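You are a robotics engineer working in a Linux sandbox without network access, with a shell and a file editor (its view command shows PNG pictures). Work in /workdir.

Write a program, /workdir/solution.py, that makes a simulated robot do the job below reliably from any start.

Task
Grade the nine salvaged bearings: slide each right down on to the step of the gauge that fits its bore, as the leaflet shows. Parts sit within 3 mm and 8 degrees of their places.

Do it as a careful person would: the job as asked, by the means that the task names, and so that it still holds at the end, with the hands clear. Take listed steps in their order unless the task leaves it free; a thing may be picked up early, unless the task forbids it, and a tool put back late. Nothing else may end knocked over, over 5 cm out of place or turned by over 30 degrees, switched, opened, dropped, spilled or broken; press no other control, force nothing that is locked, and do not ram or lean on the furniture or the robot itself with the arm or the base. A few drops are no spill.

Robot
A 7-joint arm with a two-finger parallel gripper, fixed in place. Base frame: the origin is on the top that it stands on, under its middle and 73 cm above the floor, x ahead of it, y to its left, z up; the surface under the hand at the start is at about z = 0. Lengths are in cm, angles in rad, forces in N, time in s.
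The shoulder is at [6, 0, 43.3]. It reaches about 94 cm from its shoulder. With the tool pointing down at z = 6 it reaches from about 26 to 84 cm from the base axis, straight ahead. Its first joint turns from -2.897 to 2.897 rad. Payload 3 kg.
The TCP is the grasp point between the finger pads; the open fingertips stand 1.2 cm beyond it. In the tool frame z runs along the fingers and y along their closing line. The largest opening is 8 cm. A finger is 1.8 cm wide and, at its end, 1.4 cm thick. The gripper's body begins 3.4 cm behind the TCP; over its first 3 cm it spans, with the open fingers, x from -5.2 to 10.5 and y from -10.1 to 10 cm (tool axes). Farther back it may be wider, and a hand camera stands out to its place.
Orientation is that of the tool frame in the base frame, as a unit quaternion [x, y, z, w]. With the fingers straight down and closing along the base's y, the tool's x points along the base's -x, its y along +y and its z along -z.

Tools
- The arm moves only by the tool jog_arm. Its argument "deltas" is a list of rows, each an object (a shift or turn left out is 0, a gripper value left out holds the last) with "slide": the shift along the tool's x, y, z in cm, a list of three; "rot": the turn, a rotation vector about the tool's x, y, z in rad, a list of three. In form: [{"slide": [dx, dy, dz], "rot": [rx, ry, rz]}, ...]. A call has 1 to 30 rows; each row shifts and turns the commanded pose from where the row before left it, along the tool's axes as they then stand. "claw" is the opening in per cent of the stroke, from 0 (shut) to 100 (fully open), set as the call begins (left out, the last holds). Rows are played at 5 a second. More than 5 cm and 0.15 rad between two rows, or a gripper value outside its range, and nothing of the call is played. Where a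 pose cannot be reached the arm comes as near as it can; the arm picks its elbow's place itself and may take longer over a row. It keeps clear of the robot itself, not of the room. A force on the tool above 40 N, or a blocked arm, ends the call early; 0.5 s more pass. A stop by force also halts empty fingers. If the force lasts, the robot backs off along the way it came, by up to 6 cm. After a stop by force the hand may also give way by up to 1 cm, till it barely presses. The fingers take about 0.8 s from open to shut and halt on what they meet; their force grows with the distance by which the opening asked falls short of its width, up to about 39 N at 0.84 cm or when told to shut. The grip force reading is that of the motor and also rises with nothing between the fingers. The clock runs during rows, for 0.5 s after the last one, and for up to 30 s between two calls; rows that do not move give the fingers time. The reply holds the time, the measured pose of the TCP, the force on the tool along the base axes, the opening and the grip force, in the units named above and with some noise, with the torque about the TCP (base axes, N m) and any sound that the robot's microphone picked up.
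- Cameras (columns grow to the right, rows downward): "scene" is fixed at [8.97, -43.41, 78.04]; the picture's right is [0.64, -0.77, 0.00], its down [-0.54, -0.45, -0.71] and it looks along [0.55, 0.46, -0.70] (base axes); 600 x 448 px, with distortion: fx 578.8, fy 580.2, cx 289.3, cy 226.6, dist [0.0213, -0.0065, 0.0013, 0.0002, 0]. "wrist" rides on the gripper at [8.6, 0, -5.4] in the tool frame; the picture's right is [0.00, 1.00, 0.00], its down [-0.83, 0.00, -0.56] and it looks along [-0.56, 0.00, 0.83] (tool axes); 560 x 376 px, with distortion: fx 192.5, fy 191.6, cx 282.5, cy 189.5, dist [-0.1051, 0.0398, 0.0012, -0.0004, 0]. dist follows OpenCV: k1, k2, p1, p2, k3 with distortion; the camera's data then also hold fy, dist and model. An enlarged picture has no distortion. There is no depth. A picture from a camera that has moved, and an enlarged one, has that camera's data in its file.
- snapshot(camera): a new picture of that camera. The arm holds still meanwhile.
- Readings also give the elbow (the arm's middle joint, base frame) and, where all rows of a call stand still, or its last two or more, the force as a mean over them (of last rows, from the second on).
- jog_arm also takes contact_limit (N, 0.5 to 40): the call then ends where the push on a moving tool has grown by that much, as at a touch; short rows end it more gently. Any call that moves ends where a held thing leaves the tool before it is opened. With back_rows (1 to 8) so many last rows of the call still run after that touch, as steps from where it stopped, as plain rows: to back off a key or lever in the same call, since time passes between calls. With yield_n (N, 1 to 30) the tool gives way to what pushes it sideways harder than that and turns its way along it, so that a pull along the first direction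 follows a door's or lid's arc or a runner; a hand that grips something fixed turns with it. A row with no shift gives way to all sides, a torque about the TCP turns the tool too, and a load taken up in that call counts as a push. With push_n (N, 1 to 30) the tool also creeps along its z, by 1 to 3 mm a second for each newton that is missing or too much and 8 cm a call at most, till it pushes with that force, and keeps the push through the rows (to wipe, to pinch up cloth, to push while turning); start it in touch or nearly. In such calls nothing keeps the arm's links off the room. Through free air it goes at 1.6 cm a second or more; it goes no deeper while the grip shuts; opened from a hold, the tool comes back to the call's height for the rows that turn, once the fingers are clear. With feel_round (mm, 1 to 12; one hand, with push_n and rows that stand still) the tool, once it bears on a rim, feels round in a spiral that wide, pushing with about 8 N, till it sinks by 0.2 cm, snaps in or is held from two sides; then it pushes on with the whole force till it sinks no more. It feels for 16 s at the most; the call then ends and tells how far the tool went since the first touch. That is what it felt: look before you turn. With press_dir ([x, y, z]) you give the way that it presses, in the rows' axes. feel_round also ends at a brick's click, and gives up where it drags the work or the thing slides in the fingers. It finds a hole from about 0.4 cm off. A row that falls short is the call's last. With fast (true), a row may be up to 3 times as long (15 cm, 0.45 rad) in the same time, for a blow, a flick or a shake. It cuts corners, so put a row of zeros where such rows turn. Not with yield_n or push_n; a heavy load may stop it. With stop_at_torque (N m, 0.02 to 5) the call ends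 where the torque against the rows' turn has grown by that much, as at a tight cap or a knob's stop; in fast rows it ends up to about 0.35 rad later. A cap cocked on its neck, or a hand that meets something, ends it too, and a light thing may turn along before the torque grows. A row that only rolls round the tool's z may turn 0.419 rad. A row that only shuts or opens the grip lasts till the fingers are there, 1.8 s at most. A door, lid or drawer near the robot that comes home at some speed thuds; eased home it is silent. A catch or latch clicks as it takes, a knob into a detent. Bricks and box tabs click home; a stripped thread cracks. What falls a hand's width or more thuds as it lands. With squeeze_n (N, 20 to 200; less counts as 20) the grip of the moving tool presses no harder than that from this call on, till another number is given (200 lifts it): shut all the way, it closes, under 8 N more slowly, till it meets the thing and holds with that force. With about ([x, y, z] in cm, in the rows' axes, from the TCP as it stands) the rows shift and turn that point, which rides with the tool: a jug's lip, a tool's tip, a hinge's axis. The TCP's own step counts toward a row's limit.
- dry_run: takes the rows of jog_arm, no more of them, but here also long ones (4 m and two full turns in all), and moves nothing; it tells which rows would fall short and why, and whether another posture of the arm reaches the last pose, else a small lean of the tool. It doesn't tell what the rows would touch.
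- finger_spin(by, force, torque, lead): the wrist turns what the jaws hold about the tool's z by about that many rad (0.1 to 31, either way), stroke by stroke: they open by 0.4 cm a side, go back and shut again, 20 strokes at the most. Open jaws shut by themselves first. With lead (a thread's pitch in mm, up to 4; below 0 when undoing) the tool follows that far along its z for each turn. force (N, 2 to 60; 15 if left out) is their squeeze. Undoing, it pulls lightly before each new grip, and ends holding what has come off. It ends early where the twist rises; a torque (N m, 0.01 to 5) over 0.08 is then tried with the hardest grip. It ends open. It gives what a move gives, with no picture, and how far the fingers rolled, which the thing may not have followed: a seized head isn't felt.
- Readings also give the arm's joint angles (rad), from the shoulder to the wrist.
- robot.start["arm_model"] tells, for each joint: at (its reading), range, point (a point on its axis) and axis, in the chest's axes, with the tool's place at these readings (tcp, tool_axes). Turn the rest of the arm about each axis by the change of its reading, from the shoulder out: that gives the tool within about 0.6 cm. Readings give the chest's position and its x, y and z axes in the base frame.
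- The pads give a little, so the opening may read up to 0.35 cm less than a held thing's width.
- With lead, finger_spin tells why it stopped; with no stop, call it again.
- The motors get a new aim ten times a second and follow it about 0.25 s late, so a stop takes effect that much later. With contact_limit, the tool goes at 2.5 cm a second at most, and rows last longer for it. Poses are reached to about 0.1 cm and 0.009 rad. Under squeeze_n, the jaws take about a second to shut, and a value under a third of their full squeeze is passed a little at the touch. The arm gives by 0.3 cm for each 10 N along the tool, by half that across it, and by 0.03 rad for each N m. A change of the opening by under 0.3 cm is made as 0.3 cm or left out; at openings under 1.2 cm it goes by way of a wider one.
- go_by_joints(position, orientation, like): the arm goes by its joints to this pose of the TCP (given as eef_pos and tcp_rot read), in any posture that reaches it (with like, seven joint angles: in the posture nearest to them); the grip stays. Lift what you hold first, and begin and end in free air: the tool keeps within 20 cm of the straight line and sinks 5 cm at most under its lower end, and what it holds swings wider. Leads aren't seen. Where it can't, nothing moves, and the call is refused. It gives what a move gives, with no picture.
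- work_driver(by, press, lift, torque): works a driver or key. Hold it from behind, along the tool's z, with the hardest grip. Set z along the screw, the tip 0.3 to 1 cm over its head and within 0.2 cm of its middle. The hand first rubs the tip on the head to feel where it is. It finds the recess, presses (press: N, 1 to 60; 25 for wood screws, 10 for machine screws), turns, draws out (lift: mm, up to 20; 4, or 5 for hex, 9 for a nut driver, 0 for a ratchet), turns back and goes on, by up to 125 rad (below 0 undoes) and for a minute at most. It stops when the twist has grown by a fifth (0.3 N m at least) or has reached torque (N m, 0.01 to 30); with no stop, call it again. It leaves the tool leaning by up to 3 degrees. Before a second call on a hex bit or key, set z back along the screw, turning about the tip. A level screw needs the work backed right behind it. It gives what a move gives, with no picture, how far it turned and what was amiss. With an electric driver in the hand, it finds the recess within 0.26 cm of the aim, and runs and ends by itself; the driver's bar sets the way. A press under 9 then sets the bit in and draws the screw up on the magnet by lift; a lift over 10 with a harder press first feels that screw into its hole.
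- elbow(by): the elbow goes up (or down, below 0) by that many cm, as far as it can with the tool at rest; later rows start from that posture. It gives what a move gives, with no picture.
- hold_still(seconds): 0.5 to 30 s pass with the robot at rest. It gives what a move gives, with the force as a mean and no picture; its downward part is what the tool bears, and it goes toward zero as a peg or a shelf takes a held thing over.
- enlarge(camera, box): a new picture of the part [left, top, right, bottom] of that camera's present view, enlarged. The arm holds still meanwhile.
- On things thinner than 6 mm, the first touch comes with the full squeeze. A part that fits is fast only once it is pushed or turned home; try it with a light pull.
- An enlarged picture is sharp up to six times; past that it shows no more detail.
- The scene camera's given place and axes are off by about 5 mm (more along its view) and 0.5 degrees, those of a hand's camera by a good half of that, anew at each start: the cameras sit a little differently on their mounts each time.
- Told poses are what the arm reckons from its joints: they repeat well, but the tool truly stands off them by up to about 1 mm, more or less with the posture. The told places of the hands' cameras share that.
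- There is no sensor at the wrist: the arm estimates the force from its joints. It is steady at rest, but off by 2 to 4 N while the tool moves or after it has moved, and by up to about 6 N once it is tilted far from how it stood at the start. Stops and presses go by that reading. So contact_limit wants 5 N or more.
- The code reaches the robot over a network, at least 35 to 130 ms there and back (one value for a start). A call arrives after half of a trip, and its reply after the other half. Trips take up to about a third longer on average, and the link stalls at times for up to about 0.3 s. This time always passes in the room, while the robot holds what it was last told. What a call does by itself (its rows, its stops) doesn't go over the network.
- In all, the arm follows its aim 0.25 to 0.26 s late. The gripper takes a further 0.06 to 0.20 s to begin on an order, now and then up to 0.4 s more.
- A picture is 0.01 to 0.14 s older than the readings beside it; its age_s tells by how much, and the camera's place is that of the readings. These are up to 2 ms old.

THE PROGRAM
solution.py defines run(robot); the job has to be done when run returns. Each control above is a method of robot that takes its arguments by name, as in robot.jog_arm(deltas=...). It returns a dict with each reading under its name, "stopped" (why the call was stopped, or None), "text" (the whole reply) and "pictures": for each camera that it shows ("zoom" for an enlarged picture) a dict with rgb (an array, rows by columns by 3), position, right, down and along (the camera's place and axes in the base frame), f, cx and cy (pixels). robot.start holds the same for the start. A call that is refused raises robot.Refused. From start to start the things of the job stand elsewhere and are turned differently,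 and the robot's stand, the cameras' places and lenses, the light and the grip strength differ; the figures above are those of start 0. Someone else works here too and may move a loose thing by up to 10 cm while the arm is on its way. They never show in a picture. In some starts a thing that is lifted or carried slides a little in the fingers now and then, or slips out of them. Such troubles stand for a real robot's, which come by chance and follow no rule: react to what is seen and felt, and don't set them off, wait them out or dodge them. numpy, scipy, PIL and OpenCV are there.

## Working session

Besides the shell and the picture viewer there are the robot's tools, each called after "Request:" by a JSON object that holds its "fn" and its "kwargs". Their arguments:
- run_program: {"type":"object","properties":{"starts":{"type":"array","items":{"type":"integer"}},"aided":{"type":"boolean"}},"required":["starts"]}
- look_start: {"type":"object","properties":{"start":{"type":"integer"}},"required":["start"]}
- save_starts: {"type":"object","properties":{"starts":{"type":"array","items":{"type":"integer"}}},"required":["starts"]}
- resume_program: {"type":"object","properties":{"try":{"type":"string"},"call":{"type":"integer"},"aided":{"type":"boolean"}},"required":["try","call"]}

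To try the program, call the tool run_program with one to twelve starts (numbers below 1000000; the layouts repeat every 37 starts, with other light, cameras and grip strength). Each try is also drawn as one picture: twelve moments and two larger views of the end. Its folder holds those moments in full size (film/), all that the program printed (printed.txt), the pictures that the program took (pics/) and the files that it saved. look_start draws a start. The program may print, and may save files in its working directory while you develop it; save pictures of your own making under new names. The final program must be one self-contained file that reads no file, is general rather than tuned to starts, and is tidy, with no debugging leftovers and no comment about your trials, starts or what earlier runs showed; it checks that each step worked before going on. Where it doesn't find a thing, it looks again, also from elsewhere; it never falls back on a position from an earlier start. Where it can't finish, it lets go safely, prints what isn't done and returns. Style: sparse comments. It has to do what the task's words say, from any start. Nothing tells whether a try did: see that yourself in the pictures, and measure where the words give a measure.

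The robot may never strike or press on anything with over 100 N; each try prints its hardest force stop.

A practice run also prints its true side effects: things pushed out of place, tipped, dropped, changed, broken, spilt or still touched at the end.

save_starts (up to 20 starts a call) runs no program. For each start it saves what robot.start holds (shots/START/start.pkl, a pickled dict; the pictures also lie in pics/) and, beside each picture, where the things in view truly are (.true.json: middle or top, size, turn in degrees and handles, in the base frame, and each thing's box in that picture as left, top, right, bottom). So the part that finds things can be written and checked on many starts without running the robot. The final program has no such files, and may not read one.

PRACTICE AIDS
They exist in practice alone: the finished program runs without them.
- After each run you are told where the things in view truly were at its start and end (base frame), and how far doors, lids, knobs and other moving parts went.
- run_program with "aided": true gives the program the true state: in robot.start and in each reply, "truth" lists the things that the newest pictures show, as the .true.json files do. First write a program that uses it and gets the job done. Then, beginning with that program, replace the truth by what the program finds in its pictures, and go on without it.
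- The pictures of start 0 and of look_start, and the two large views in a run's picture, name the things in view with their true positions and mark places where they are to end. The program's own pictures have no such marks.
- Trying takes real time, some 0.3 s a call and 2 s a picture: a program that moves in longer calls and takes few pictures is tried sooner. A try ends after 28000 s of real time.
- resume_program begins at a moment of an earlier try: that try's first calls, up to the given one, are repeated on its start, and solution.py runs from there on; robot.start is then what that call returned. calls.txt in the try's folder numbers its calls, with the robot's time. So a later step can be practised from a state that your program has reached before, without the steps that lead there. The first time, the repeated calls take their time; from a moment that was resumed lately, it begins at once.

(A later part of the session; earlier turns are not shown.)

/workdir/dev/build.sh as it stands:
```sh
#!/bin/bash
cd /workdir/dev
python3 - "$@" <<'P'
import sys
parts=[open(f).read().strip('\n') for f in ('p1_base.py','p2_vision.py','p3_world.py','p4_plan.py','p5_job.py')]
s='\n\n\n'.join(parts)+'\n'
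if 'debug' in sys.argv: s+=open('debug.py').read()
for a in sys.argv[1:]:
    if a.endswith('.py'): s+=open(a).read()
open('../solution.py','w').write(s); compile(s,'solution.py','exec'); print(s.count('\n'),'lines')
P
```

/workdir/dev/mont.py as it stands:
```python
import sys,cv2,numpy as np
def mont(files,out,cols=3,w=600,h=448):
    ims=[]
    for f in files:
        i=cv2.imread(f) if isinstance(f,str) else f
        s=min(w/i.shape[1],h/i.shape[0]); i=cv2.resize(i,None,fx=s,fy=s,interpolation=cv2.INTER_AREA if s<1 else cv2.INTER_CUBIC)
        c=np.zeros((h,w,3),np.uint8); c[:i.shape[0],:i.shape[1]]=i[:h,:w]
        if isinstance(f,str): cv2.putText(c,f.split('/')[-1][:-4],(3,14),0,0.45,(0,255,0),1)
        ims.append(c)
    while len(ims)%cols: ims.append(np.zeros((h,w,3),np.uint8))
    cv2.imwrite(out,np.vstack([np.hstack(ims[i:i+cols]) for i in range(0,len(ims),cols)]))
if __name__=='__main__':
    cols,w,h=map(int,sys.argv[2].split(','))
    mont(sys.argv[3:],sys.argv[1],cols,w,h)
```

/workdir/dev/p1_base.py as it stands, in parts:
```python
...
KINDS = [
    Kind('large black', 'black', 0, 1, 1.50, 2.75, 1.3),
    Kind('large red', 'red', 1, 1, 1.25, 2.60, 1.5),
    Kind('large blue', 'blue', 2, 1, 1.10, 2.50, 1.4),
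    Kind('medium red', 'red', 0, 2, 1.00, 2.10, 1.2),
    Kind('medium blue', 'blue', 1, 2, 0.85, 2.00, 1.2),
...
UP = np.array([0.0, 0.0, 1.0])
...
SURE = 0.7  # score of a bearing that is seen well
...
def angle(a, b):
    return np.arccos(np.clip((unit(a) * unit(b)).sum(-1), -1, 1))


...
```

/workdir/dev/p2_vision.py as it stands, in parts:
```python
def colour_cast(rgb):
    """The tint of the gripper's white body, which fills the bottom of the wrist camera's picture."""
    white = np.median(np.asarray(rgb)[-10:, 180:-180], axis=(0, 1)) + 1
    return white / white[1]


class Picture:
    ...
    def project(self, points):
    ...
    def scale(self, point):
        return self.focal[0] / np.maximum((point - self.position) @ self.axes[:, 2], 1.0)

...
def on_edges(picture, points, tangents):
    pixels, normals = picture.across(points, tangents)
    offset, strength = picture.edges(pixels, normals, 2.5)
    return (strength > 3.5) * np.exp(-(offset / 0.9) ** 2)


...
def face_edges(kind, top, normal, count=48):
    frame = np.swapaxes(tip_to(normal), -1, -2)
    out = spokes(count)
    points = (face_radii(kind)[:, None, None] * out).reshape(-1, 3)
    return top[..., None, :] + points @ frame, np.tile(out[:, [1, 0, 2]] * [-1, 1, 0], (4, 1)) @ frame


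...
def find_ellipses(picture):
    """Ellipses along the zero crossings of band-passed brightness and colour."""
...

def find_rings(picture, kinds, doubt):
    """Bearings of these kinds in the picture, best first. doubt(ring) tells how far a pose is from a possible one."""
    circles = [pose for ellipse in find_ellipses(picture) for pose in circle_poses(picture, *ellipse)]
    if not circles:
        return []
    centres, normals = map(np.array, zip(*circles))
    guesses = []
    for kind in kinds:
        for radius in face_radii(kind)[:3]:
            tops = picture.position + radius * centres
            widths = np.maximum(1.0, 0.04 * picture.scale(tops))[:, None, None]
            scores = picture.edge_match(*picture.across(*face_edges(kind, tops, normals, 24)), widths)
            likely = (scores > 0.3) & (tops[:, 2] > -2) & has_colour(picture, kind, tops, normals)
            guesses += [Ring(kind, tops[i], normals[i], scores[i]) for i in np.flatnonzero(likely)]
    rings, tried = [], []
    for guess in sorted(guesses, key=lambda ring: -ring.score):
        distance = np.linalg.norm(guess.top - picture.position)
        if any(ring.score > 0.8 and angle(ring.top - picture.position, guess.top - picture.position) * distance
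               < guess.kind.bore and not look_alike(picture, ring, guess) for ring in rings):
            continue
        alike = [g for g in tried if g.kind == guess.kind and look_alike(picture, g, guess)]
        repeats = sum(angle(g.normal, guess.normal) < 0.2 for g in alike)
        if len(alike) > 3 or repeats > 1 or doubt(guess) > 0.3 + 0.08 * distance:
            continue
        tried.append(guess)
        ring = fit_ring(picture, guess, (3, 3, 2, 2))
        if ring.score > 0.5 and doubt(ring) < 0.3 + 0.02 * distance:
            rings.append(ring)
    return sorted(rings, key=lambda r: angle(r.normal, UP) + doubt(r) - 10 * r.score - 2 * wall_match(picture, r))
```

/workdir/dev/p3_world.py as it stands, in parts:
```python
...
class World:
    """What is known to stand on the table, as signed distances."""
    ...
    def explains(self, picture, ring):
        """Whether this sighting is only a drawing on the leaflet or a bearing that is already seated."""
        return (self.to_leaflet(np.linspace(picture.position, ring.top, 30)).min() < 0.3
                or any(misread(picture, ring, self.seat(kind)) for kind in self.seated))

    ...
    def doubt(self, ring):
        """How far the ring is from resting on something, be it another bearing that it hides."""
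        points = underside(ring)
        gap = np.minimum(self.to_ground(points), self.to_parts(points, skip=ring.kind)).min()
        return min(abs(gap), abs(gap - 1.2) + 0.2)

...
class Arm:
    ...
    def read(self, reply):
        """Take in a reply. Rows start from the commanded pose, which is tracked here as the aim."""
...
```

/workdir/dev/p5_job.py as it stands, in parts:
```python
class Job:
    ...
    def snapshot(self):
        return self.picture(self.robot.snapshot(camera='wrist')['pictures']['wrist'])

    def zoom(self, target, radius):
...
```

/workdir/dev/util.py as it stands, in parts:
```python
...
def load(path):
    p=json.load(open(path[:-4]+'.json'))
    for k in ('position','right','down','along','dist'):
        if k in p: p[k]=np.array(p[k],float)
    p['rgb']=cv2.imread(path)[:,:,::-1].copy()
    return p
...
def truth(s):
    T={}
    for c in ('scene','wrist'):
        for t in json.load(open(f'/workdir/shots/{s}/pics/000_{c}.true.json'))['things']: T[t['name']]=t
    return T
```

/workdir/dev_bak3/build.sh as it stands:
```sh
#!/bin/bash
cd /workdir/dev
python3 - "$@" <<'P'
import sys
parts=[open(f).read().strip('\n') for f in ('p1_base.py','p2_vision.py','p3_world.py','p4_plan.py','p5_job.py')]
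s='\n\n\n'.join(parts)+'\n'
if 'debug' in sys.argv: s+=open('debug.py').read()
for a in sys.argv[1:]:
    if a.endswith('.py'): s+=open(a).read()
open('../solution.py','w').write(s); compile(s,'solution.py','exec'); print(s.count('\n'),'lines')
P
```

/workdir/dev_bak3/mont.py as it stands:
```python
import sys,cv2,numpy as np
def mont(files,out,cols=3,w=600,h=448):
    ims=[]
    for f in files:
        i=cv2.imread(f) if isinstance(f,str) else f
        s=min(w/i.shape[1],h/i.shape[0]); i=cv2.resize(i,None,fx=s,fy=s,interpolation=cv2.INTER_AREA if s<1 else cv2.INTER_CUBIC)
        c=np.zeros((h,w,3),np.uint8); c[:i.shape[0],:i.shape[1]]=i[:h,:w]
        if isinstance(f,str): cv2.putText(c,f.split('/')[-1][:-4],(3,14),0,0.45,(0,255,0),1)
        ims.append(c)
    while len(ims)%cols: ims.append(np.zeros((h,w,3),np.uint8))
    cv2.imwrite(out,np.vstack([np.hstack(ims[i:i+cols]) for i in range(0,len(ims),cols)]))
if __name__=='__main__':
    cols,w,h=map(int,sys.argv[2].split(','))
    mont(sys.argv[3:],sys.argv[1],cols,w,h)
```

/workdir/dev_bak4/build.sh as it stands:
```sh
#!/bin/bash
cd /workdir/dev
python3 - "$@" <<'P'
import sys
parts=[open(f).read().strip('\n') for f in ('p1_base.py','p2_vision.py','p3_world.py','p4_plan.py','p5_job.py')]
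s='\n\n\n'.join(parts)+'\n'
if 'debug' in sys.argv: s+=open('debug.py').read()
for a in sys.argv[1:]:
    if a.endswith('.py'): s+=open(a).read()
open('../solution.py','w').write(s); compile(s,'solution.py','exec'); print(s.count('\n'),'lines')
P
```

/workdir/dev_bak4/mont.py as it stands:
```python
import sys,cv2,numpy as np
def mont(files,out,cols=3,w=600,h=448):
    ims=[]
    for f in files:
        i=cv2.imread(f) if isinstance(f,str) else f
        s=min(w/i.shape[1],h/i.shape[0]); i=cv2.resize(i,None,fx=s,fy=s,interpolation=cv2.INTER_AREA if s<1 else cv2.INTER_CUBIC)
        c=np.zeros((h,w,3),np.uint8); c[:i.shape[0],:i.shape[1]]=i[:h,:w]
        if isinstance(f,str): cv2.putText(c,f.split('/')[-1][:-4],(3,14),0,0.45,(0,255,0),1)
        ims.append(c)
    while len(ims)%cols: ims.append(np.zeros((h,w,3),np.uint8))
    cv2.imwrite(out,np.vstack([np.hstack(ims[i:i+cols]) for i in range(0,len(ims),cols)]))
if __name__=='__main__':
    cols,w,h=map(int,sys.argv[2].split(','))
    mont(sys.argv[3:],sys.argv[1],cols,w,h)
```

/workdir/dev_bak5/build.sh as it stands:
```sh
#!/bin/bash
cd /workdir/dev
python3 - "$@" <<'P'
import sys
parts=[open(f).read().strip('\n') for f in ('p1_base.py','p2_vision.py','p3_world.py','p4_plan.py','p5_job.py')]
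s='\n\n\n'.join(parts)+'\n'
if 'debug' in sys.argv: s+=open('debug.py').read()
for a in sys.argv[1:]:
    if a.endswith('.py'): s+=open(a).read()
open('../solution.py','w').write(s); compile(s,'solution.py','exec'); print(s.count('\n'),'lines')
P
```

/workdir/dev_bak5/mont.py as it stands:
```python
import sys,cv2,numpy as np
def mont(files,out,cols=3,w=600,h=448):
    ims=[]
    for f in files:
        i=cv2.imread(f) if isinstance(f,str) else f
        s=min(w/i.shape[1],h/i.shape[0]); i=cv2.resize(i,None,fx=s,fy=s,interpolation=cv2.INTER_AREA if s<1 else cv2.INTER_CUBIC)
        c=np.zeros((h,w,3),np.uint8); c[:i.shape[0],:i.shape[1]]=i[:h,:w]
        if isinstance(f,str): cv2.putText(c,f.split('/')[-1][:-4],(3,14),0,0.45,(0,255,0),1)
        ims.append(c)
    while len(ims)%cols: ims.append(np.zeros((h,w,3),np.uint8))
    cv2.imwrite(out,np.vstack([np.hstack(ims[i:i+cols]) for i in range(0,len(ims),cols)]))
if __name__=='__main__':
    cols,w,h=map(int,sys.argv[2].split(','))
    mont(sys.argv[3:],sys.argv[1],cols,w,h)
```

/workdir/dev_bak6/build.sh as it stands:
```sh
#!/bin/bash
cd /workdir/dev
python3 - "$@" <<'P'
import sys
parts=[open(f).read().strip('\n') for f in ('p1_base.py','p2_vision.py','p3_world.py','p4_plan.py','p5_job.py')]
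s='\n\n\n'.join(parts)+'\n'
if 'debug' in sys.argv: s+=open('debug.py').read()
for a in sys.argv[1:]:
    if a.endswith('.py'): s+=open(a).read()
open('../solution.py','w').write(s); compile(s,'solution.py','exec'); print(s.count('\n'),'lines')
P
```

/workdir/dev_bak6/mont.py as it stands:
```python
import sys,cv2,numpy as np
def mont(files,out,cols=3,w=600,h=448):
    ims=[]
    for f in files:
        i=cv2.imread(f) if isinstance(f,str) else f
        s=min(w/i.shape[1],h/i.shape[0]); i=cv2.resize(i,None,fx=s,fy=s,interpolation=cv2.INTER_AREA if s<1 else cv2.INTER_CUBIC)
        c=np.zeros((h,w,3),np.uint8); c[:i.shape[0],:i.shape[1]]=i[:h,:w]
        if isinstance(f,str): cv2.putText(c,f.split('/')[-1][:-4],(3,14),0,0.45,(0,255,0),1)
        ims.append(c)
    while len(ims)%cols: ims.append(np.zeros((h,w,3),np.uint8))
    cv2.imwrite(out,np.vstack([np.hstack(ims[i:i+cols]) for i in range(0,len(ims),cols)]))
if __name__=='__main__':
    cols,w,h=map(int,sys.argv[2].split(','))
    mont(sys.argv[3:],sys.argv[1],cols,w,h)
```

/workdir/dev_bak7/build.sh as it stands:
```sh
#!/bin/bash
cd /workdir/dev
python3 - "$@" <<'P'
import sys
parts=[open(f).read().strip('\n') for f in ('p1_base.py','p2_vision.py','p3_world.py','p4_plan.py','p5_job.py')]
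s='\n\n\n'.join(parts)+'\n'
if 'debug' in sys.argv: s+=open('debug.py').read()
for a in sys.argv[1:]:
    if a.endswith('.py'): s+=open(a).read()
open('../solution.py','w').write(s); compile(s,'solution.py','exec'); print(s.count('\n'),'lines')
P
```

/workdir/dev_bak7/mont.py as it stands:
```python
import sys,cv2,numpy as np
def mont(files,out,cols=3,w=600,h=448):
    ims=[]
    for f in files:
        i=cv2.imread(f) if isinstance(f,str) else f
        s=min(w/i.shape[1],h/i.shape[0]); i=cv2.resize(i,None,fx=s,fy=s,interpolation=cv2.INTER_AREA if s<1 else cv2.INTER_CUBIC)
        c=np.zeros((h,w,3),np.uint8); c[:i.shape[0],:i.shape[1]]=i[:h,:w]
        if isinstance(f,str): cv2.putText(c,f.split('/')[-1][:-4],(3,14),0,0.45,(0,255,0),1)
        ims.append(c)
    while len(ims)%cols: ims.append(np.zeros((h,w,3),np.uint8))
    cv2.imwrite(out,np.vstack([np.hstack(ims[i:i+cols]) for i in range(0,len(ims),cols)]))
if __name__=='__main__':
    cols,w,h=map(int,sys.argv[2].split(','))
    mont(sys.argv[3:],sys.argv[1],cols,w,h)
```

View /workdir/dev/m.png

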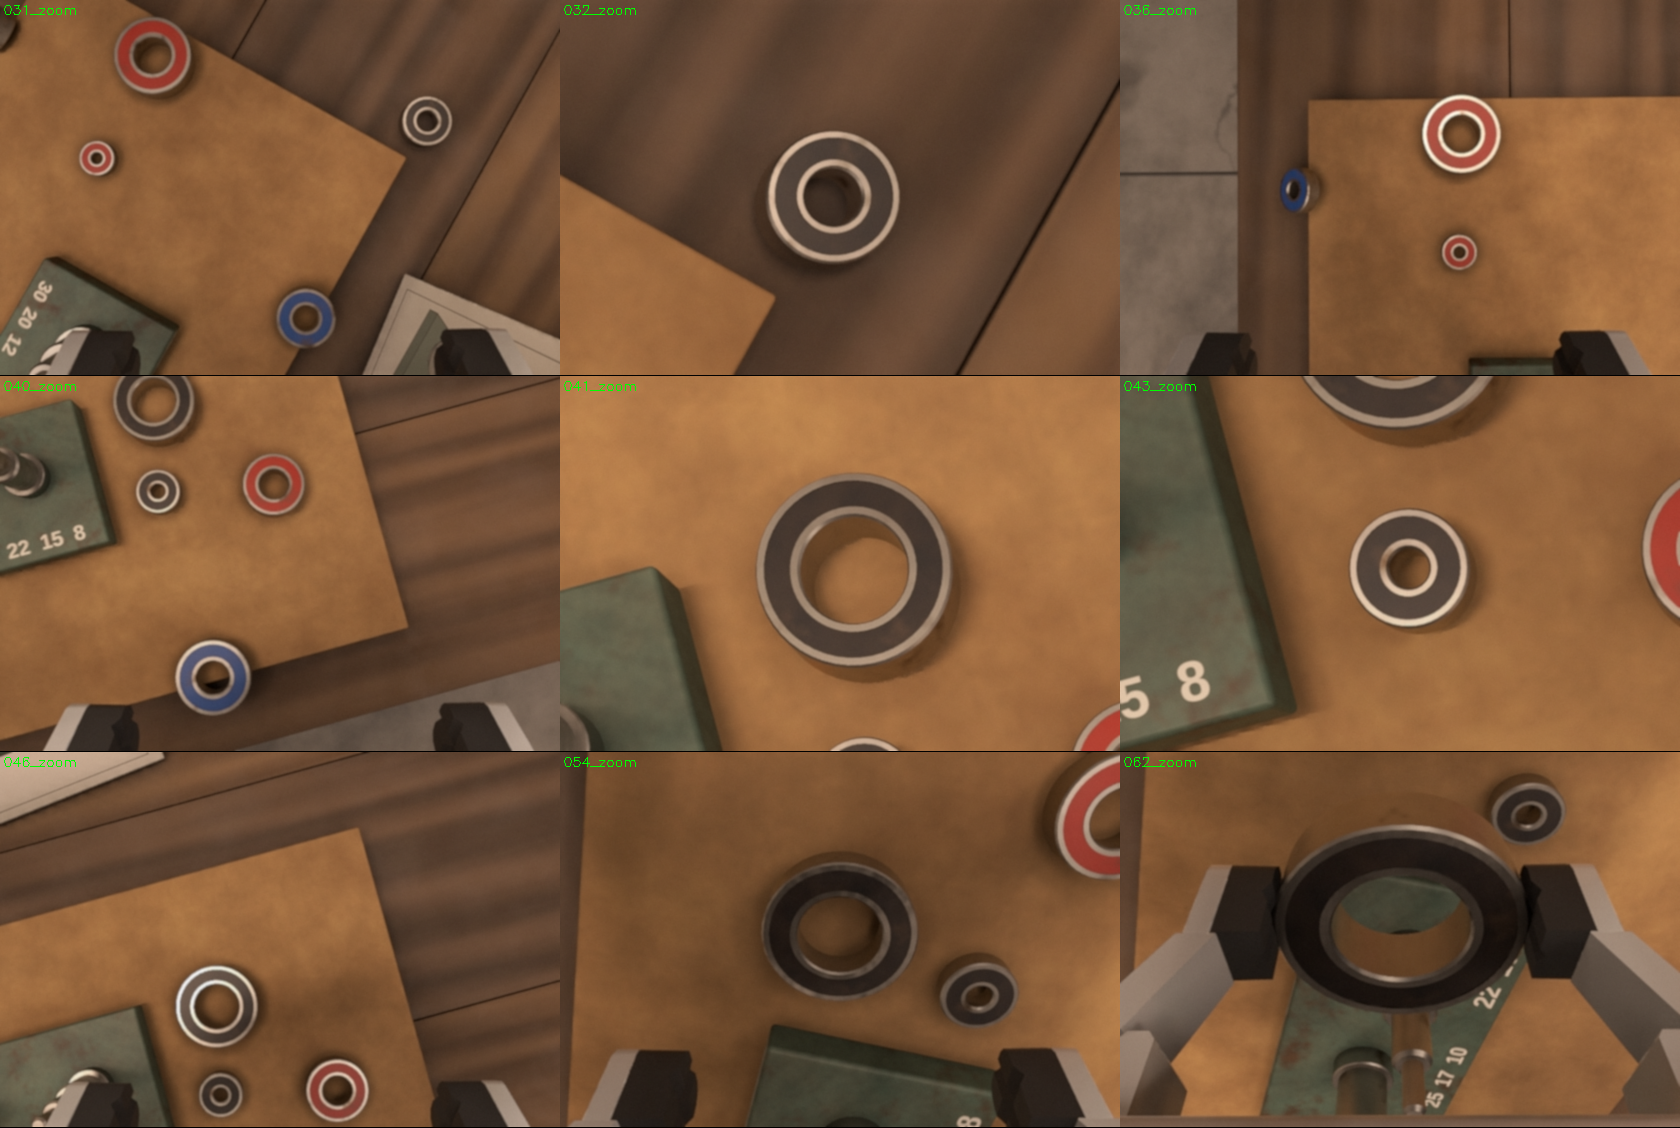

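```bash
cd /workdir/dev; cat util.py | head -40; cat t_why.py | head -40; cat > /workdir/solution.py <<'E'
def run(robot):
    print(robot.start['text'][:900])
    r = robot.enlarge(camera='wrist', box=[180, 100, 380, 234])
    r = robot.snapshot(camera='scene')
    r = robot.snapshot(camera='wrist')
E
```

```text
import numpy as np, cv2, json, pickle, glob
def load(path):
    p=json.load(open(path[:-4]+'.json'))
    for k in ('position','right','down','along','dist'):
        if k in p: p[k]=np.array(p[k],float)
    p['rgb']=cv2.imread(path)[:,:,::-1].copy()
    return p
def proj(p,X):
    X=np.asarray(X,float)-p['position']
    z=X@p['along']; x=X@p['right']/z; y=X@p['down']/z
    if 'dist' in p:
        k1,k2,p1,p2,k3=p['dist']; r=x*x+y*y; g=1+r*(k1+r*(k2+r*k3))
        x,y=x*g+2*p1*x*y+p2*(r+2*x*x), y*g+p1*(r+2*y*y)+2*p2*x*y
    return np.stack([p['f']*x+p['cx'],p.get('fy',p['f'])*y+p['cy']],-1)
def ortho(p,x0,x1,y0,y1,z,s):
    xs=np.arange(x0,x1,1/s); ys=np.arange(y1,y0,-1/s)
    X,Y=np.meshgrid(xs,ys); uv=proj(p,np.stack([X,Y,np.full_like(X,z)],-1)).astype(np.float32)
    return cv2.remap(p['rgb'],uv[...,0],uv[...,1],cv2.INTER_LINEAR)
def truth(s):
    T={}
    for c in ('scene','wrist'):
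        for t in json.load(open(f'/workdir/shots/{s}/pics/000_{c}.true.json'))['things']: T[t['name']]=t
    return T
from t_plan import *
def table(arm,w,P,r):
  k=r.kind
  for af in (0,1):
    print('along fingers',af)
    for pitch in range(-30,91,10):
      line=''
      for h in range(-180,180,15):
        opt=(np.radians(h),np.radians(pitch),af); poses=square_grasp(r,opt)
        L=along(poses); pts=hand_points(opening_for(k))
        cloud=L.position[:,None]+pts[:,:3]@poses[0].axes.T
        g=(w.to_ground(cloud)-pts[:,3]).min(); pa=w.to_parts(cloud,pts[:,3],k).min(); st=(w.to_stand(cloud)-0.5-pts[:,3]).min(); lf=(w.to_leaflet(cloud)-1-pts[:,3]).min()
        own=disc_distance(cloud,r.top,r.normal,k.outer,k.width).min()
        j,strain=arm.solve(stacked(poses[-1:])); j0,s0=arm.solve(stacked(poses[:1]),j)
        c=('g' if g<0.05 else '')+('p' if pa<0.05 else '')+('S' if st<0.05 else '')+('L' if lf<0.05 else '')+('o' if own<0.25 else '')+('R' if not np.isfinite(strain[0]+s0[0]) else '')+('A' if min(P.arm_room(j)[0],P.arm_room(j0)[0])<0 else '')
        line+='%-6s'%(c or '..')
      print('%3d'%pitch,line)
  print('    '+''.join('%-6d'%h for h in range(-180,180,15)))
if __name__=='__main__':
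  s=int(sys.argv[1]); k=KINDS[int(sys.argv[2])]
  arm,w,P=setup(s)
  for o in KINDS[:KINDS.index(k)]: w.loose.pop(o,None); w.seated.append(o)
  r=w.loose[k]; print(r, w.leaflet, w.gauge)
  table(arm,w,P,r)
```

Request:
{"fn": "resume_program", "kwargs": {"try": "060_start199", "call": 179, "aided": true}}

```text
start 199: the program ran to its end; ended at 364 s after 3 calls; force stops 1, the hardest at 40 N; side effects: none; picture: runs/061_start199/film.png
truly, at the start (base frame, cm): large black bearing middle [59.4, 35.4, 1.9], turned 45.0 degrees; medium red bearing middle [70.7, 34.7, 1.8], turned 45.0 degrees; small blue bearing middle [39.7, -5.9, 1.7], turned -172.0 degrees; large red bearing middle [32.0, -3.2, 2.0], turned 5.0 degrees; medium blue bearing middle [32.5, 9.2, 1.8], turned 45.0 degrees; small black bearing middle [65.0, 28.3, 1.7], turned 45.0 degrees; large blue bearing middle [74.0, 28.5, 1.9], turned 153.0 degrees; medium black bearing middle [20.5, 0.2, 0.6], turned 29.0 degrees; small red bearing middle [36.1, 2.7, 1.6], turned -125.0 degrees; bearing gauge middle [50.6, 17.3, 5.3], turned 45.0 degrees
truly, at the end (base frame, cm): large black bearing middle [44.1, 11.7, 4.3], turned -88.0 degrees; medium red bearing middle [44.2, 11.7, 6.2], turned -63.0 degrees; small blue bearing middle [44.2, 11.7, 8.0], turned -142.0 degrees; large red bearing middle [50.2, 17.7, 4.4], turned 50.0 degrees; medium blue bearing middle [50.2, 17.7, 6.4], turned 61.0 degrees; small black bearing middle [65.0, 28.3, 1.7], turned 45.0 degrees; large blue bearing middle [56.2, 23.7, 4.3], turned -117.0 degrees; medium black bearing middle [56.2, 23.7, 6.3], turned 27.0 degrees; small red bearing middle [36.1, 2.7, 1.6], turned -125.0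 degrees; bearing gauge middle [50.5, 17.3, 5.3], turned 45.0 degrees; bearing board middle [51.6, 16.3, 0.6], turned 45.0 degrees; leaflet middle [31.2, 38.6, 13.3], turned 53.0 degrees
time_s: 364.0
eef_pos: [44.11, 11.58, 9.19]
tcp_rot: [-0.125, 0.946, -0.037, -0.298]
force: [1.3, 3.0, 2.7]
mean force: [4.02, 4.33, 4.89]
ft_torque: [-0.31, 0.29, 0.28]
width: 4.29
grasp_force: 0.0
joint angles: [0.45, 0.597, -0.148, 2.227, 0.136, 0.939, -0.077]
elbow: [28.6, 9.6, 64.91]
joints allow a turn about the tool's z of: [2.793, -4.363]
chest position: [-0.01, 0.0, 43.31]
chest axes: [[1.0, 0.0, 0.0], [0.0, 1.0, 0.0], [0.0, 0.0, 1.0]]
stops so far: 1, the hardest at 40 N
stopped in row 1: the force on the tool passed its limit at 40 N (the readings are from after the stop); the commanded pose is now the measured one
```

Request:
{"fn": "resume_program", "kwargs": {"try": "060_start199", "call": 178, "aided": true}}

```text
start 199: the program ran to its end; ended at 363 s after 3 calls; force stops 0; side effects: bg is still touched; picture: runs/062_start199/film.png
truly, at the start (base frame, cm): large black bearing middle [59.4, 35.4, 1.9], turned 45.0 degrees; medium red bearing middle [70.7, 34.7, 1.8], turned 45.0 degrees; small blue bearing middle [39.7, -5.9, 1.7], turned -172.0 degrees; large red bearing middle [32.0, -3.2, 2.0], turned 5.0 degrees; medium blue bearing middle [32.5, 9.2, 1.8], turned 45.0 degrees; small black bearing middle [65.0, 28.3, 1.7], turned 45.0 degrees; large blue bearing middle [74.0, 28.5, 1.9], turned 153.0 degrees; medium black bearing middle [20.5, 0.2, 0.6], turned 29.0 degrees; small red bearing middle [36.1, 2.7, 1.6], turned -125.0 degrees; bearing gauge middle [50.6, 17.3, 5.3], turned 45.0 degrees
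truly, at the end (base frame, cm): large black bearing middle [44.1, 11.7, 4.3], turned -88.0 degrees; medium red bearing middle [44.2, 11.7, 6.2], turned -63.0 degrees; small blue bearing middle [44.2, 11.7, 8.1], turned -142.0 degrees; large red bearing middle [50.2, 17.7, 4.4], turned 50.0 degrees; medium blue bearing middle [50.2, 17.7, 6.4], turned 61.0 degrees; small black bearing middle [65.0, 28.3, 1.7], turned 45.0 degrees; large blue bearing middle [56.2, 23.7, 4.3], turned -117.0 degrees; medium black bearing middle [56.2, 23.7, 6.3], turned 27.0 degrees; small red bearing middle [36.1, 2.7, 1.6], turned -125.0 degrees; bearing gauge middle [50.5, 17.3, 5.3], turned 45.0 degrees; bearing board middle [51.6, 16.3, 0.6], turned 45.0 degrees; leaflet middle [31.2, 38.6, 13.3], turned 53.0 degrees
time_s: 363.2
eef_pos: [44.15, 11.58, 9.26]
tcp_rot: [-0.125, 0.946, -0.037, -0.297]
force: [3.7, 4.1, 3.0]
ft_torque: [-0.43, 0.23, 0.42]
width: 3.1
grasp_force: 37.7
joint angles: [0.45, 0.595, -0.148, 2.227, 0.136, 0.941, -0.077]
elbow: [28.61, 9.6, 64.9]
joints allow a turn about the tool's z of: [2.793, -4.363]
chest position: [-0.01, 0.0, 43.31]
chest axes: [[1.0, 0.0, 0.0], [0.0, 1.0, 0.0], [0.0, 0.0, 1.0]]
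```

```bash
cd /workdir/dev; ./build.sh
```

```text
1404 lines
```

```bash
cd /workdir/runs; ls 061_start199/pics 062_start199/pics | tail -30; python3 /workdir/dev/mont.py /workdir/dev/m.png 3,600,448 $(ls 062_start199/pics/*.png | tail -3) $(ls 061_start199/pics/*.png | tail -3)
```

```text
061_start199/pics:
215_zoom.json
215_zoom.png
216_scene.json
216_scene.png
217_wrist.json
217_wrist.png

062_start199/pics:
214_zoom.json
214_zoom.png
215_scene.json
215_scene.png
216_wrist.json
216_wrist.png
```

View /workdir/dev/m.png

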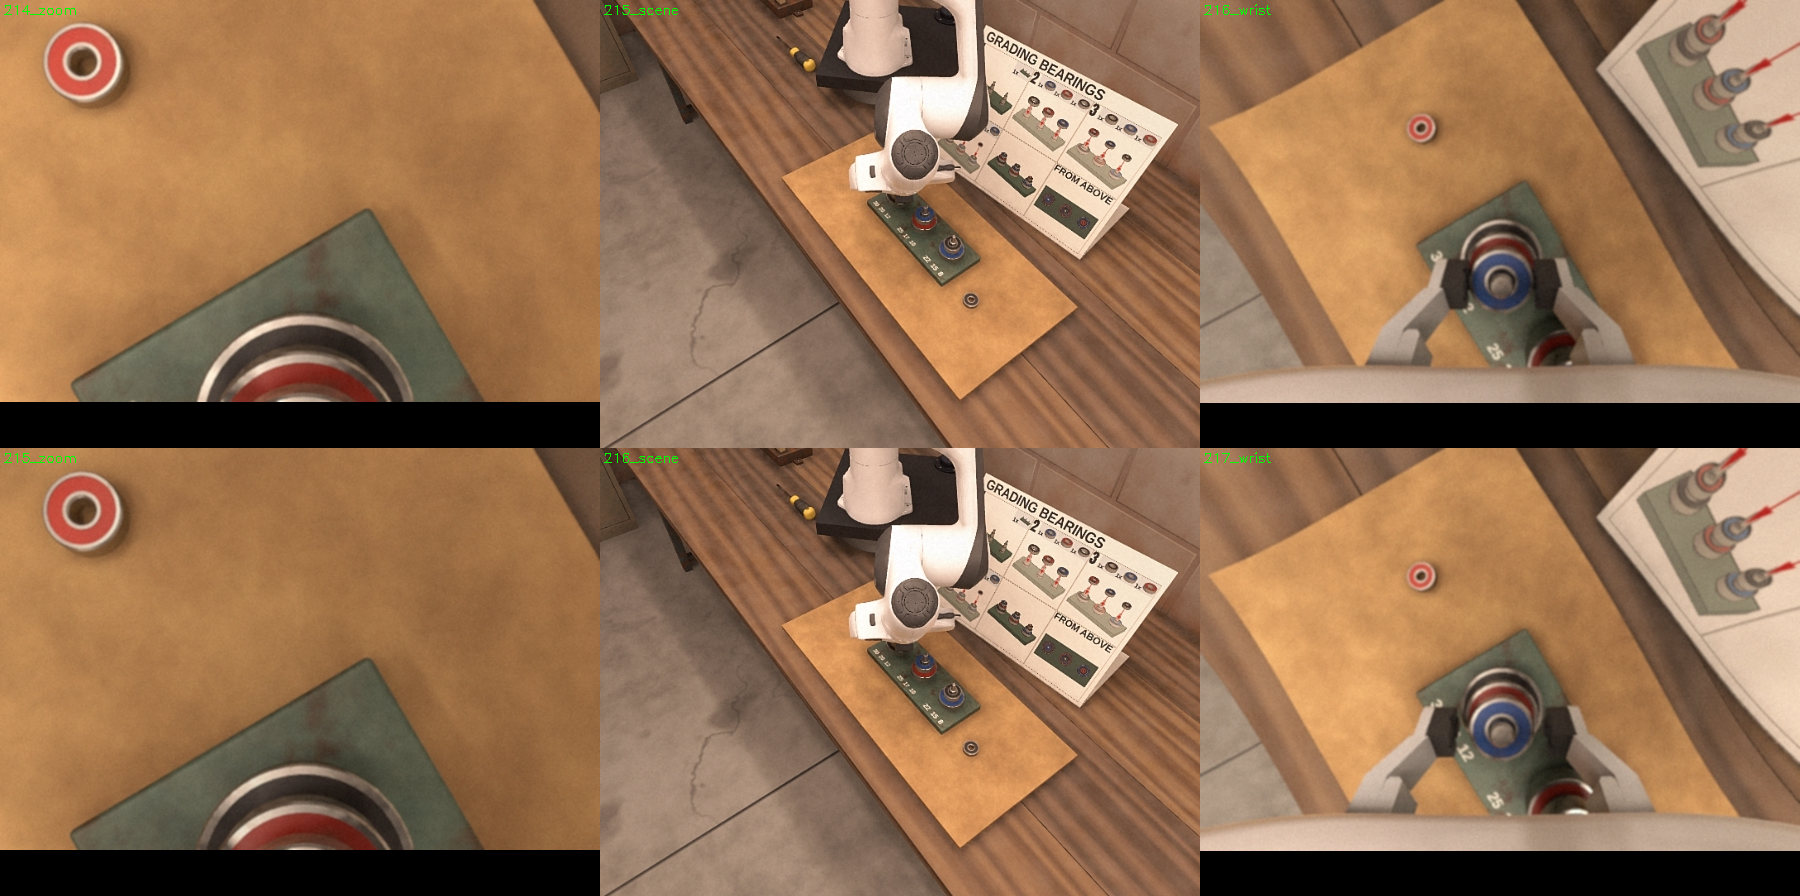

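```bash
cd /workdir/dev; cat > t_blur.py <<'E'
import sys; sys.path.insert(0,'/workdir')
from solution import *
import solution as S
from util import load
np.set_printoptions(precision=2, suppress=True, linewidth=200)
d='/workdir/runs/060_start205/pics/'
cast=colour_cast(load(d+'000_wrist.png')['rgb'])
w=World(); w.gauge=np.array([63,11.5,0.]); w.board=np.array([63,10,0.])
T={'small red':np.array([43.2,5.9,2.0]),'small blue':np.array([38.9,-5.1,1.4])}
for n in sys.argv[1:]:
    p=Picture(load(d+n+'_zoom.png'),cast=cast)
    print(n,'scale',p.scale(T['small red']))
    el=find_ellipses(p)
    for k,t in T.items():
        px=p.project(t); print(k,px,[ (m.round(1),np.linalg.norm(s,axis=0).round(1)) for m,s in el if np.linalg.norm(m-px)<15])
    f=S.fit_ring
    def g(picture,guess,r):
        x=f(picture,guess,r)
        if guess.kind.name in T and np.linalg.norm(p.project(guess.top)-p.project(T[guess.kind.name]))<20:
            print('   ',guess.kind.name,'guess %.2f'%guess.score,guess.top,'->',x.top,'tilt %.0f'%np.degrees(angle(x.normal,UP)),'score %.2f'%x.score,'doubt %.2f'%w.doubt(x),on_edges(picture,*face_edges(x.kind,x.top,x.normal)).reshape(4,-1).mean(1))
        return x
    S.fit_ring=g
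    for r in find_rings(p,KINDS,w.doubt): print(r.kind.name,r.top,'%.2f'%r.score)
    S.fit_ring=f
E
python3 t_blur.py 031 036
```

```text
031 scale 14.857075107548761
small red [ 87.9  153.65] [(array([ 96.5, 157.7]), array([18.5, 18.7])), (array([ 96.3, 157.7]), array([19.9, 20. ])), (array([ 96.9, 157.8]), array([22. , 22.3])), (array([ 95.6, 157.5]), array([13.5, 13.6])), (array([ 96.3, 157.8]), array([17.2, 17.6])), (array([ 96.1, 157.5]), array([14.4, 14.6])), (array([ 96.2, 157.8]), array([10.1, 10.2])), (array([ 96.2, 157.8]), array([9.2, 9.2])), (array([ 97.1, 158. ]), array([25.8, 26.7])), (array([ 96. , 157.8]), array([6.1, 6.2])), (array([ 98., 158.]), array([24.7, 25.9])), (array([ 96.2, 157.8]), array([5.2, 5.5]))]
small blue [-13.98  22.47] []
    small red guess 0.86 [42.91  7.63  4.3 ] -> [42.95  7.41  3.8 ] tilt 51 score 0.44 doubt 0.21 [0.6  0.33 0.64 0.27]
    small red guess 0.84 [43.51  4.88 -1.48] -> [43.61  4.44 -2.52] tilt 2 score 0.36 doubt 3.35 [0.95 0.19 0.06 0.95]
    small red guess 0.83 [42.92  7.6   4.31] -> [42.96  7.34  3.71] tilt 1 score 0.43 doubt 0.70 [0.59 0.33 0.73 0.16]
    small red guess 0.83 [42.95  7.54  4.22] -> [42.98  7.3   3.68] tilt 2 score 0.34 doubt 0.63 [0.77 0.17 0.9  0.06]
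    small red guess 0.82 [43.51  4.9  -1.49] -> [43.6   4.49 -2.47] tilt 52 score 0.36 doubt 3.89 [0.94 0.2  0.06 0.93]
    small red guess 0.82 [42.95  7.55  4.22] -> [42.96  7.36  3.72] tilt 50 score 0.42 doubt 0.29 [0.62 0.29 0.7  0.21]
large red [35.3   6.4   2.31] 0.82
large red [35.3   6.39  2.3 ] 0.82
medium blue [45.5  24.07  1.98] 0.81
medium blue [45.5  24.07  1.97] 0.80
medium black [29.45 24.84  0.92] 0.54
medium black [29.36 24.89  0.68] 0.55
036 scale 15.012216355182415
small red [334.78 251.08] [(array([339., 252.]), array([15. , 15.1])), (array([339. , 251.8]), array([18. , 18.1])), (array([339.1, 252. ]), array([14.1, 14.2])), (array([338.8, 251.5]), array([22.2, 22.6])), (array([339.1, 251.9]), array([19. , 19.1])), (array([339.1, 252.1]), array([20.5, 20.7])), (array([339. , 251.9]), array([10.1, 10.2])), (array([339.1, 251.9]), array([9.1, 9.2])), (array([339., 252.]), array([6. , 6.1])), (array([338.4, 250.8]), array([25.2, 25.5])), (array([339., 252.]), array([4.9, 5.1])), (array([336.9, 251.6]), array([26.3, 27.1]))]
small blue [172.34 187.41] [(array([173.5, 189.7]), array([13.6, 21.5])), (array([173.1, 189.3]), array([12.2, 20.6])), (array([173. , 189.8]), array([ 7.1, 11.3])), (array([174.9, 188.9]), array([20.5, 27.5])), (array([172.7, 189.5]), array([ 7.7, 12.9])), (array([175.3, 189.4]), array([16.3, 22.6])), (array([172. , 189.4]), array([14.3, 22.9])), (array([172.3, 189.4]), array([19.7, 28.1])), (array([167.3, 187.3]), array([3.1, 8. ])), (array([179. , 195.3]), array([25.1, 34.4])), (array([174.1, 190. ]), array([4.8, 9.9])), (array([176.1, 190.7]), array([21.9, 28. ])), (array([173.7, 189.7]), array([14.7, 22.4])), (array([174.4, 186.7]), array([16.5, 25.4])), (array([167.9, 187.5]), array([2.4, 7.2])), (array([173.3, 193.9]), array([19.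 , 22.7])), (array([177.4, 193.8]), array([19.4, 27.3]))]
    small red guess 0.81 [43.34  6.32  1.14] -> [43.28  6.23  1.7 ] tilt 1 score 0.41 doubt 0.32 [0.58 0.33 0.5  0.28]
    small red guess 0.81 [43.61  6.75 -1.7 ] -> [43.68  6.87 -2.46] tilt 3 score 0.38 doubt 3.31 [0.96 0.19 0.09 0.97]
    small red guess 0.81 [43.33  6.3   1.14] -> [43.28  6.23  1.67] tilt 19 score 0.41 doubt 0.67 [0.58 0.34 0.5  0.28]
    small red guess 0.80 [43.09  5.92  3.7 ] -> [43.12  5.97  3.41] tilt 2 score 0.35 doubt 0.38 [0.76 0.17 0.94 0.08]
    small red guess 0.80 [43.09  5.92  3.7 ] -> [43.12  5.97  3.36] tilt 19 score 0.35 doubt 0.37 [0.75 0.17 0.93 0.08]
    small red guess 0.75 [43.5   6.58 -0.62] -> [43.62  6.76 -1.9 ] tilt 27 score 0.37 doubt 3.14 [0.85 0.28 0.07 0.93]
    small red guess 0.70 [42.88  5.58  5.79] -> [42.99  5.79  4.34] tilt 29 score 0.49 doubt 0.88 [0.46 0.45 0.69 0.23]
    small red guess 0.70 [42.89  5.6   5.79] -> [43.04  5.87  4.13] tilt 8 score 0.43 doubt 0.97 [0.59 0.3  0.93 0.08]
    small blue guess 0.65 [38.98 -5.33  0.02] -> [38.92 -5.49 -0.55] tilt 67 score 0.39 doubt 2.38 [0.74 0.25 0.27 0.66]
    small blue guess 0.63 [38.99 -5.39  0.12] -> [38.92 -5.5  -0.4 ] tilt 38 score 0.43 doubt 2.16 [0.71 0.32 0.41 0.49]
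    small blue guess 0.63 [38.97 -5.4   0.04] -> [38.91 -5.54 -0.57] tilt 38 score 0.43 doubt 2.32 [0.74 0.3  0.43 0.51]
    small blue guess 0.63 [39.05 -4.95  1.62] -> [38.94 -5.36 -0.05] tilt 68 score 0.40 doubt 1.88 [0.63 0.32 0.25 0.69]
    small blue guess 0.51 [39.22 -4.3   4.37] -> [38.99 -5.13  0.85] tilt 69 score 0.42 doubt 0.97 [0.47 0.51 0.24 0.68]
    small blue guess 0.49 [39.22 -4.38  4.39] -> [38.98 -5.19  0.84] tilt 40 score 0.47 doubt 0.93 [0.5  0.51 0.4  0.54]
    small blue guess 0.48 [39.06 -4.21  4.51] -> [39.   -5.06  1.32] tilt 41 score 0.45 doubt 0.46 [0.45 0.55 0.33 0.56]
    small blue guess 0.48 [39.57 -3.53  6.11] -> [39.49 -3.65  5.46] tilt 60 score 0.37 doubt 1.40 [0.14 0.35 0.57 0.27]
large red [35.4   6.29  2.37] 0.77
large red [35.39  6.3   2.29] 0.76
medium black [43.25  6.23  1.73] 0.51
```

```bash
cd /workdir/dev; ls ../shots | tr '\n' ' '; python3 - <<'P'
p='p2_vision.py'; s=open(p).read()
s=s.replace('''def find_rings(picture, kinds, doubt):
''','''def find_rings(picture, kinds, doubt, least=0.5):
''')
s=s.replace("if ring.score > 0.5 and doubt(ring) < 0.3 + 0.02 * distance:","if ring.score > least and doubt(ring) < 0.3 + 0.02 * distance:")
open(p,'w').write(s)
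P
./build.sh; nproc; cat > t_hint.py <<'E'
import os; os.environ['OMP_NUM_THREADS']='1'; os.environ['OPENBLAS_NUM_THREADS']='1'
import sys,glob,json,re; sys.path.insert(0,'/workdir')
from solution import *
from util import load, truth
from multiprocessing import Pool
np.set_printoptions(precision=1, suppress=True, linewidth=200)
LEAST=float(sys.argv[1])
shots=[int(x) for x in os.listdir('/workdir/shots')]
def one(d):
    s=int(re.search(r'start(\d+)',d).group(1)); T={}
    for o in shots:
        if o%37==s%37: T.update(truth(o))
    w=World()
    def pose(n): return np.r_[T[n]['centre'][:2],np.radians(T[n]['yaw'])]
    try: w.gauge,w.board,w.leaflet=pose('bearing gauge'),pose('bearing board'),pose('leaflet')
    except KeyError: return d+' no truth'
    cast=colour_cast(load(d+'/pics/000_wrist.png')['rgb'])
    files=[f for f in sorted(glob.glob(d+'/pics/*zoom.png'))[1:22] if 370<json.load(open(f[:-4]+'.json'))['f']<440][:4]
    good=junk=0; sure=set(); hinted=set(); old=set(); J=[]
    for f in files:
        p=Picture(load(f),cast=cast)
        rings=[r for r in find_rings(p,KINDS,w.doubt,LEAST) if not w.explains(p,r)]
        checked=[r for r in rings if r.score>SURE]; sure|={r.kind for r in checked}
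        for r in rings:
            t=np.array(T.get(r.kind.name+' bearing',{'centre':[0,0,0]})['centre'])
            if r.score>0.5 and angle(t-p.position,r.top-p.position)<0.06: old.add(r.kind)
            if r.kind not in sure|hinted and not any(angle(r.top-p.position,o.top-p.position)<0.06 for o in checked):
                checked.append(r)
                hit=[k for k in KINDS if k.name+' bearing' in T and angle(np.array(T[k.name+' bearing']['centre'])-p.position,r.top-p.position)<0.08]
                if hit: good+=1; hinted|=set(hit)
                else: junk+=1; J.append((f[-12:-9],r.kind.name,round(float(r.score),2)))
    return '%s pics %d sure %d hints %d junk %d missing old %s new %s %s'%(d[-12:],len(files),len(sure),good,junk,[k.name for k in KINDS if k not in old|sure],[k.name for k in KINDS if k not in sure|hinted],J[:4])
ds=sorted(glob.glob('/workdir/runs/05[459]_*')+glob.glob('/workdir/runs/060_*'))
with Pool(4) as P:
    for r in P.imap(one,ds): print(r,flush=True)
E
time python3 t_hint.py 0.33
```

```text
0 1 10 1000 1001 1002 1003 1004 1005 1006 1007 1008 1009 1010 1011 1012 1013 1014 1015 1016 1017 1018 1019 11 113 12 13 139 14 145 15 16 17 18 19 2 20 2001 2002 2003 2004 2005 2006 2007 2008 2009 2010 2011 2012 2013 2014 2015 2016 2017 2018 2019 2020 2021 2022 2023 2024 2025 2026 2028 2029 2030 2031 2032 2033 2034 2035 2036 2037 2038 2039 2040 2041 2042 2043 2044 2045 2046 2047 2048 2049 2050 2051 2052 2053 2054 2055 2056 2057 2058 2059 2060 2061 2062 2063 2064 2065 2066 2067 2068 2069 2070 2071 2072 2073 2074 2075 2076 2077 2078 2079 2080 2081 2082 2083 2084 2085 2086 2087 2088 2089 2090 2091 2092 2093 2094 2095 2096 2097 2098 2099 21 2100 2101 2102 2103 2104 2105 2106 2107 2108 2109 2110 2111 2112 2113 2114 2115 2116 2117 2118 2119 2120 2121 2122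 2123 2124 2125 2126 2127 2128 2129 2130 2131 2132 2133 2134 2135 2136 2137 2138 2139 2140 2141 2142 2143 2144 2145 2146 2147 2148 2149 2150 2151 2152 2153 2154 2155 2156 2157 2158 2159 2160 2161 2162 2163 2164 2165 2166 2167 2168 2169 2170 2171 2172 2173 2174 2175 2176 2177 2178 2179 2180 2181 2182 2183 2184 2185 2186 2187 2188 2189 2190 2191 2192 2193 2194 2195 2196 2197 2198 2199 22 23 24 25 26 27 28 29 3 30 31 32 33 34 35 36 4 5 6 7 8 9 1404 lines
2
054_start160 pics 4 sure 9 hints 2 junk 0 missing old [] new [] []
054_start161 pics 4 sure 7 hints 2 junk 0 missing old [] new [] []
054_start162 pics 4 sure 9 hints 0 junk 0 missing old [] new [] []
054_start163 pics 4 sure 7 hints 3 junk 0 missing old [] new [] []
054_start164 pics 4 sure 9 hints 1 junk 0 missing old [] new [] []
054_start165 pics 4 sure 7 hints 2 junk 0 missing old ['small blue'] new [] []
054_start166 pics 4 sure 8 hints 1 junk 0 missing old [] new [] []
054_start167 pics 4 sure 8 hints 2 junk 0 missing old [] new [] []
054_start168 pics 4 sure 6 hints 4 junk 0 missing old ['small blue', 'small red'] new [] []
054_start169 pics 4 sure 9 hints 2 junk 0 missing old [] new [] []
054_start170 pics 4 sure 8 hints 2 junk 0 missing old ['small blue'] new [] []
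054_start171 pics 4 sure 9 hints 3 junk 0 missing old [] new [] []
055_start172 pics 4 sure 7 hints 3 junk 0 missing old [] new [] []
055_start173 pics 3 sure 7 hints 2 junk 0 missing old ['large black', 'small black'] new ['large black'] []
055_start174 pics 4 sure 9 hints 0 junk 0 missing old [] new [] []
055_start175 pics 4 sure 9 hints 0 junk 0 missing old [] new [] []
055_start176 pics 4 sure 9 hints 0 junk 0 missing old [] new [] []
055_start177 pics 4 sure 4 hints 6 junk 0 missing old ['small red'] new [] []
055_start178 pics 2 sure 4 hints 1 junk 0 missing old ['large black', 'large blue', 'medium red', 'small black'] new ['large black', 'large blue', 'medium red', 'small black'] []
055_start179 pics 4 sure 8 hints 2 junk 0 missing old [] new [] []
055_start180 pics 4 sure 9 hints 1 junk 0 missing old [] new [] []
055_start181 pics 4 sure 7 hints 3 junk 0 missing old [] new [] []
055_start182 pics 4 sure 7 hints 2 junk 0 missing old [] new [] []
055_start183 pics 4 sure 9 hints 1 junk 0 missing old [] new [] []
059_start184 pics 4 sure 8 hints 2 junk 0 missing old ['small red'] new [] []
059_start185 pics 4 sure 9 hints 1 junk 0 missing old [] new [] []
059_start186 pics 4 sure 8 hints 2 junk 0 missing old [] new [] []
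059_start187 pics 4 sure 9 hints 1 junk 0 missing old [] new [] []
059_start188 pics 4 sure 7 hints 4 junk 0 missing old [] new [] []
059_start189 pics 3 sure 5 hints 5 junk 0 missing old ['large blue'] new ['large blue'] []
059_start190 pics 4 sure 8 hints 3 junk 0 missing old [] new [] []
059_start191 pics 4 sure 9 hints 2 junk 0 missing old [] new [] []
059_start192 pics 4 sure 9 hints 0 junk 0 missing old [] new [] []
059_start193 pics 4 sure 6 hints 4 junk 0 missing old [] new [] []
059_start194 pics 4 sure 9 hints 0 junk 0 missing old [] new [] []
059_start195 pics 4 sure 9 hints 2 junk 0 missing old [] new [] []
060_start196 pics 4 sure 9 hints 1 junk 0 missing old [] new [] []
060_start197 pics 4 sure 9 hints 0 junk 0 missing old [] new [] []
060_start198 pics 4 sure 6 hints 3 junk 0 missing old ['small blue'] new [] []
060_start199 pics 4 sure 5 hints 5 junk 0 missing old ['small red'] new [] []
060_start200 pics 4 sure 9 hints 0 junk 0 missing old [] new [] []
060_start201 pics 4 sure 8 hints 2 junk 0 missing old [] new [] []
060_start202 pics 4 sure 8 hints 1 junk 0 missing old ['small blue'] new ['small blue'] []
060_start203 pics 4 sure 7 hints 2 junk 0 missing old [] new [] []
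060_start204 pics 4 sure 9 hints 0 junk 0 missing old [] new [] []
060_start205 pics 4 sure 5 hints 5 junk 0 missing old ['small blue', 'small red'] new [] []
060_start206 pics 4 sure 9 hints 0 junk 0 missing old [] new [] []
060_start207 pics 4 sure 7 hints 2 junk 0 missing old ['small blue'] new [] []
real	4m56.339s
user	9m22.939s
sys	0m0.911s
```

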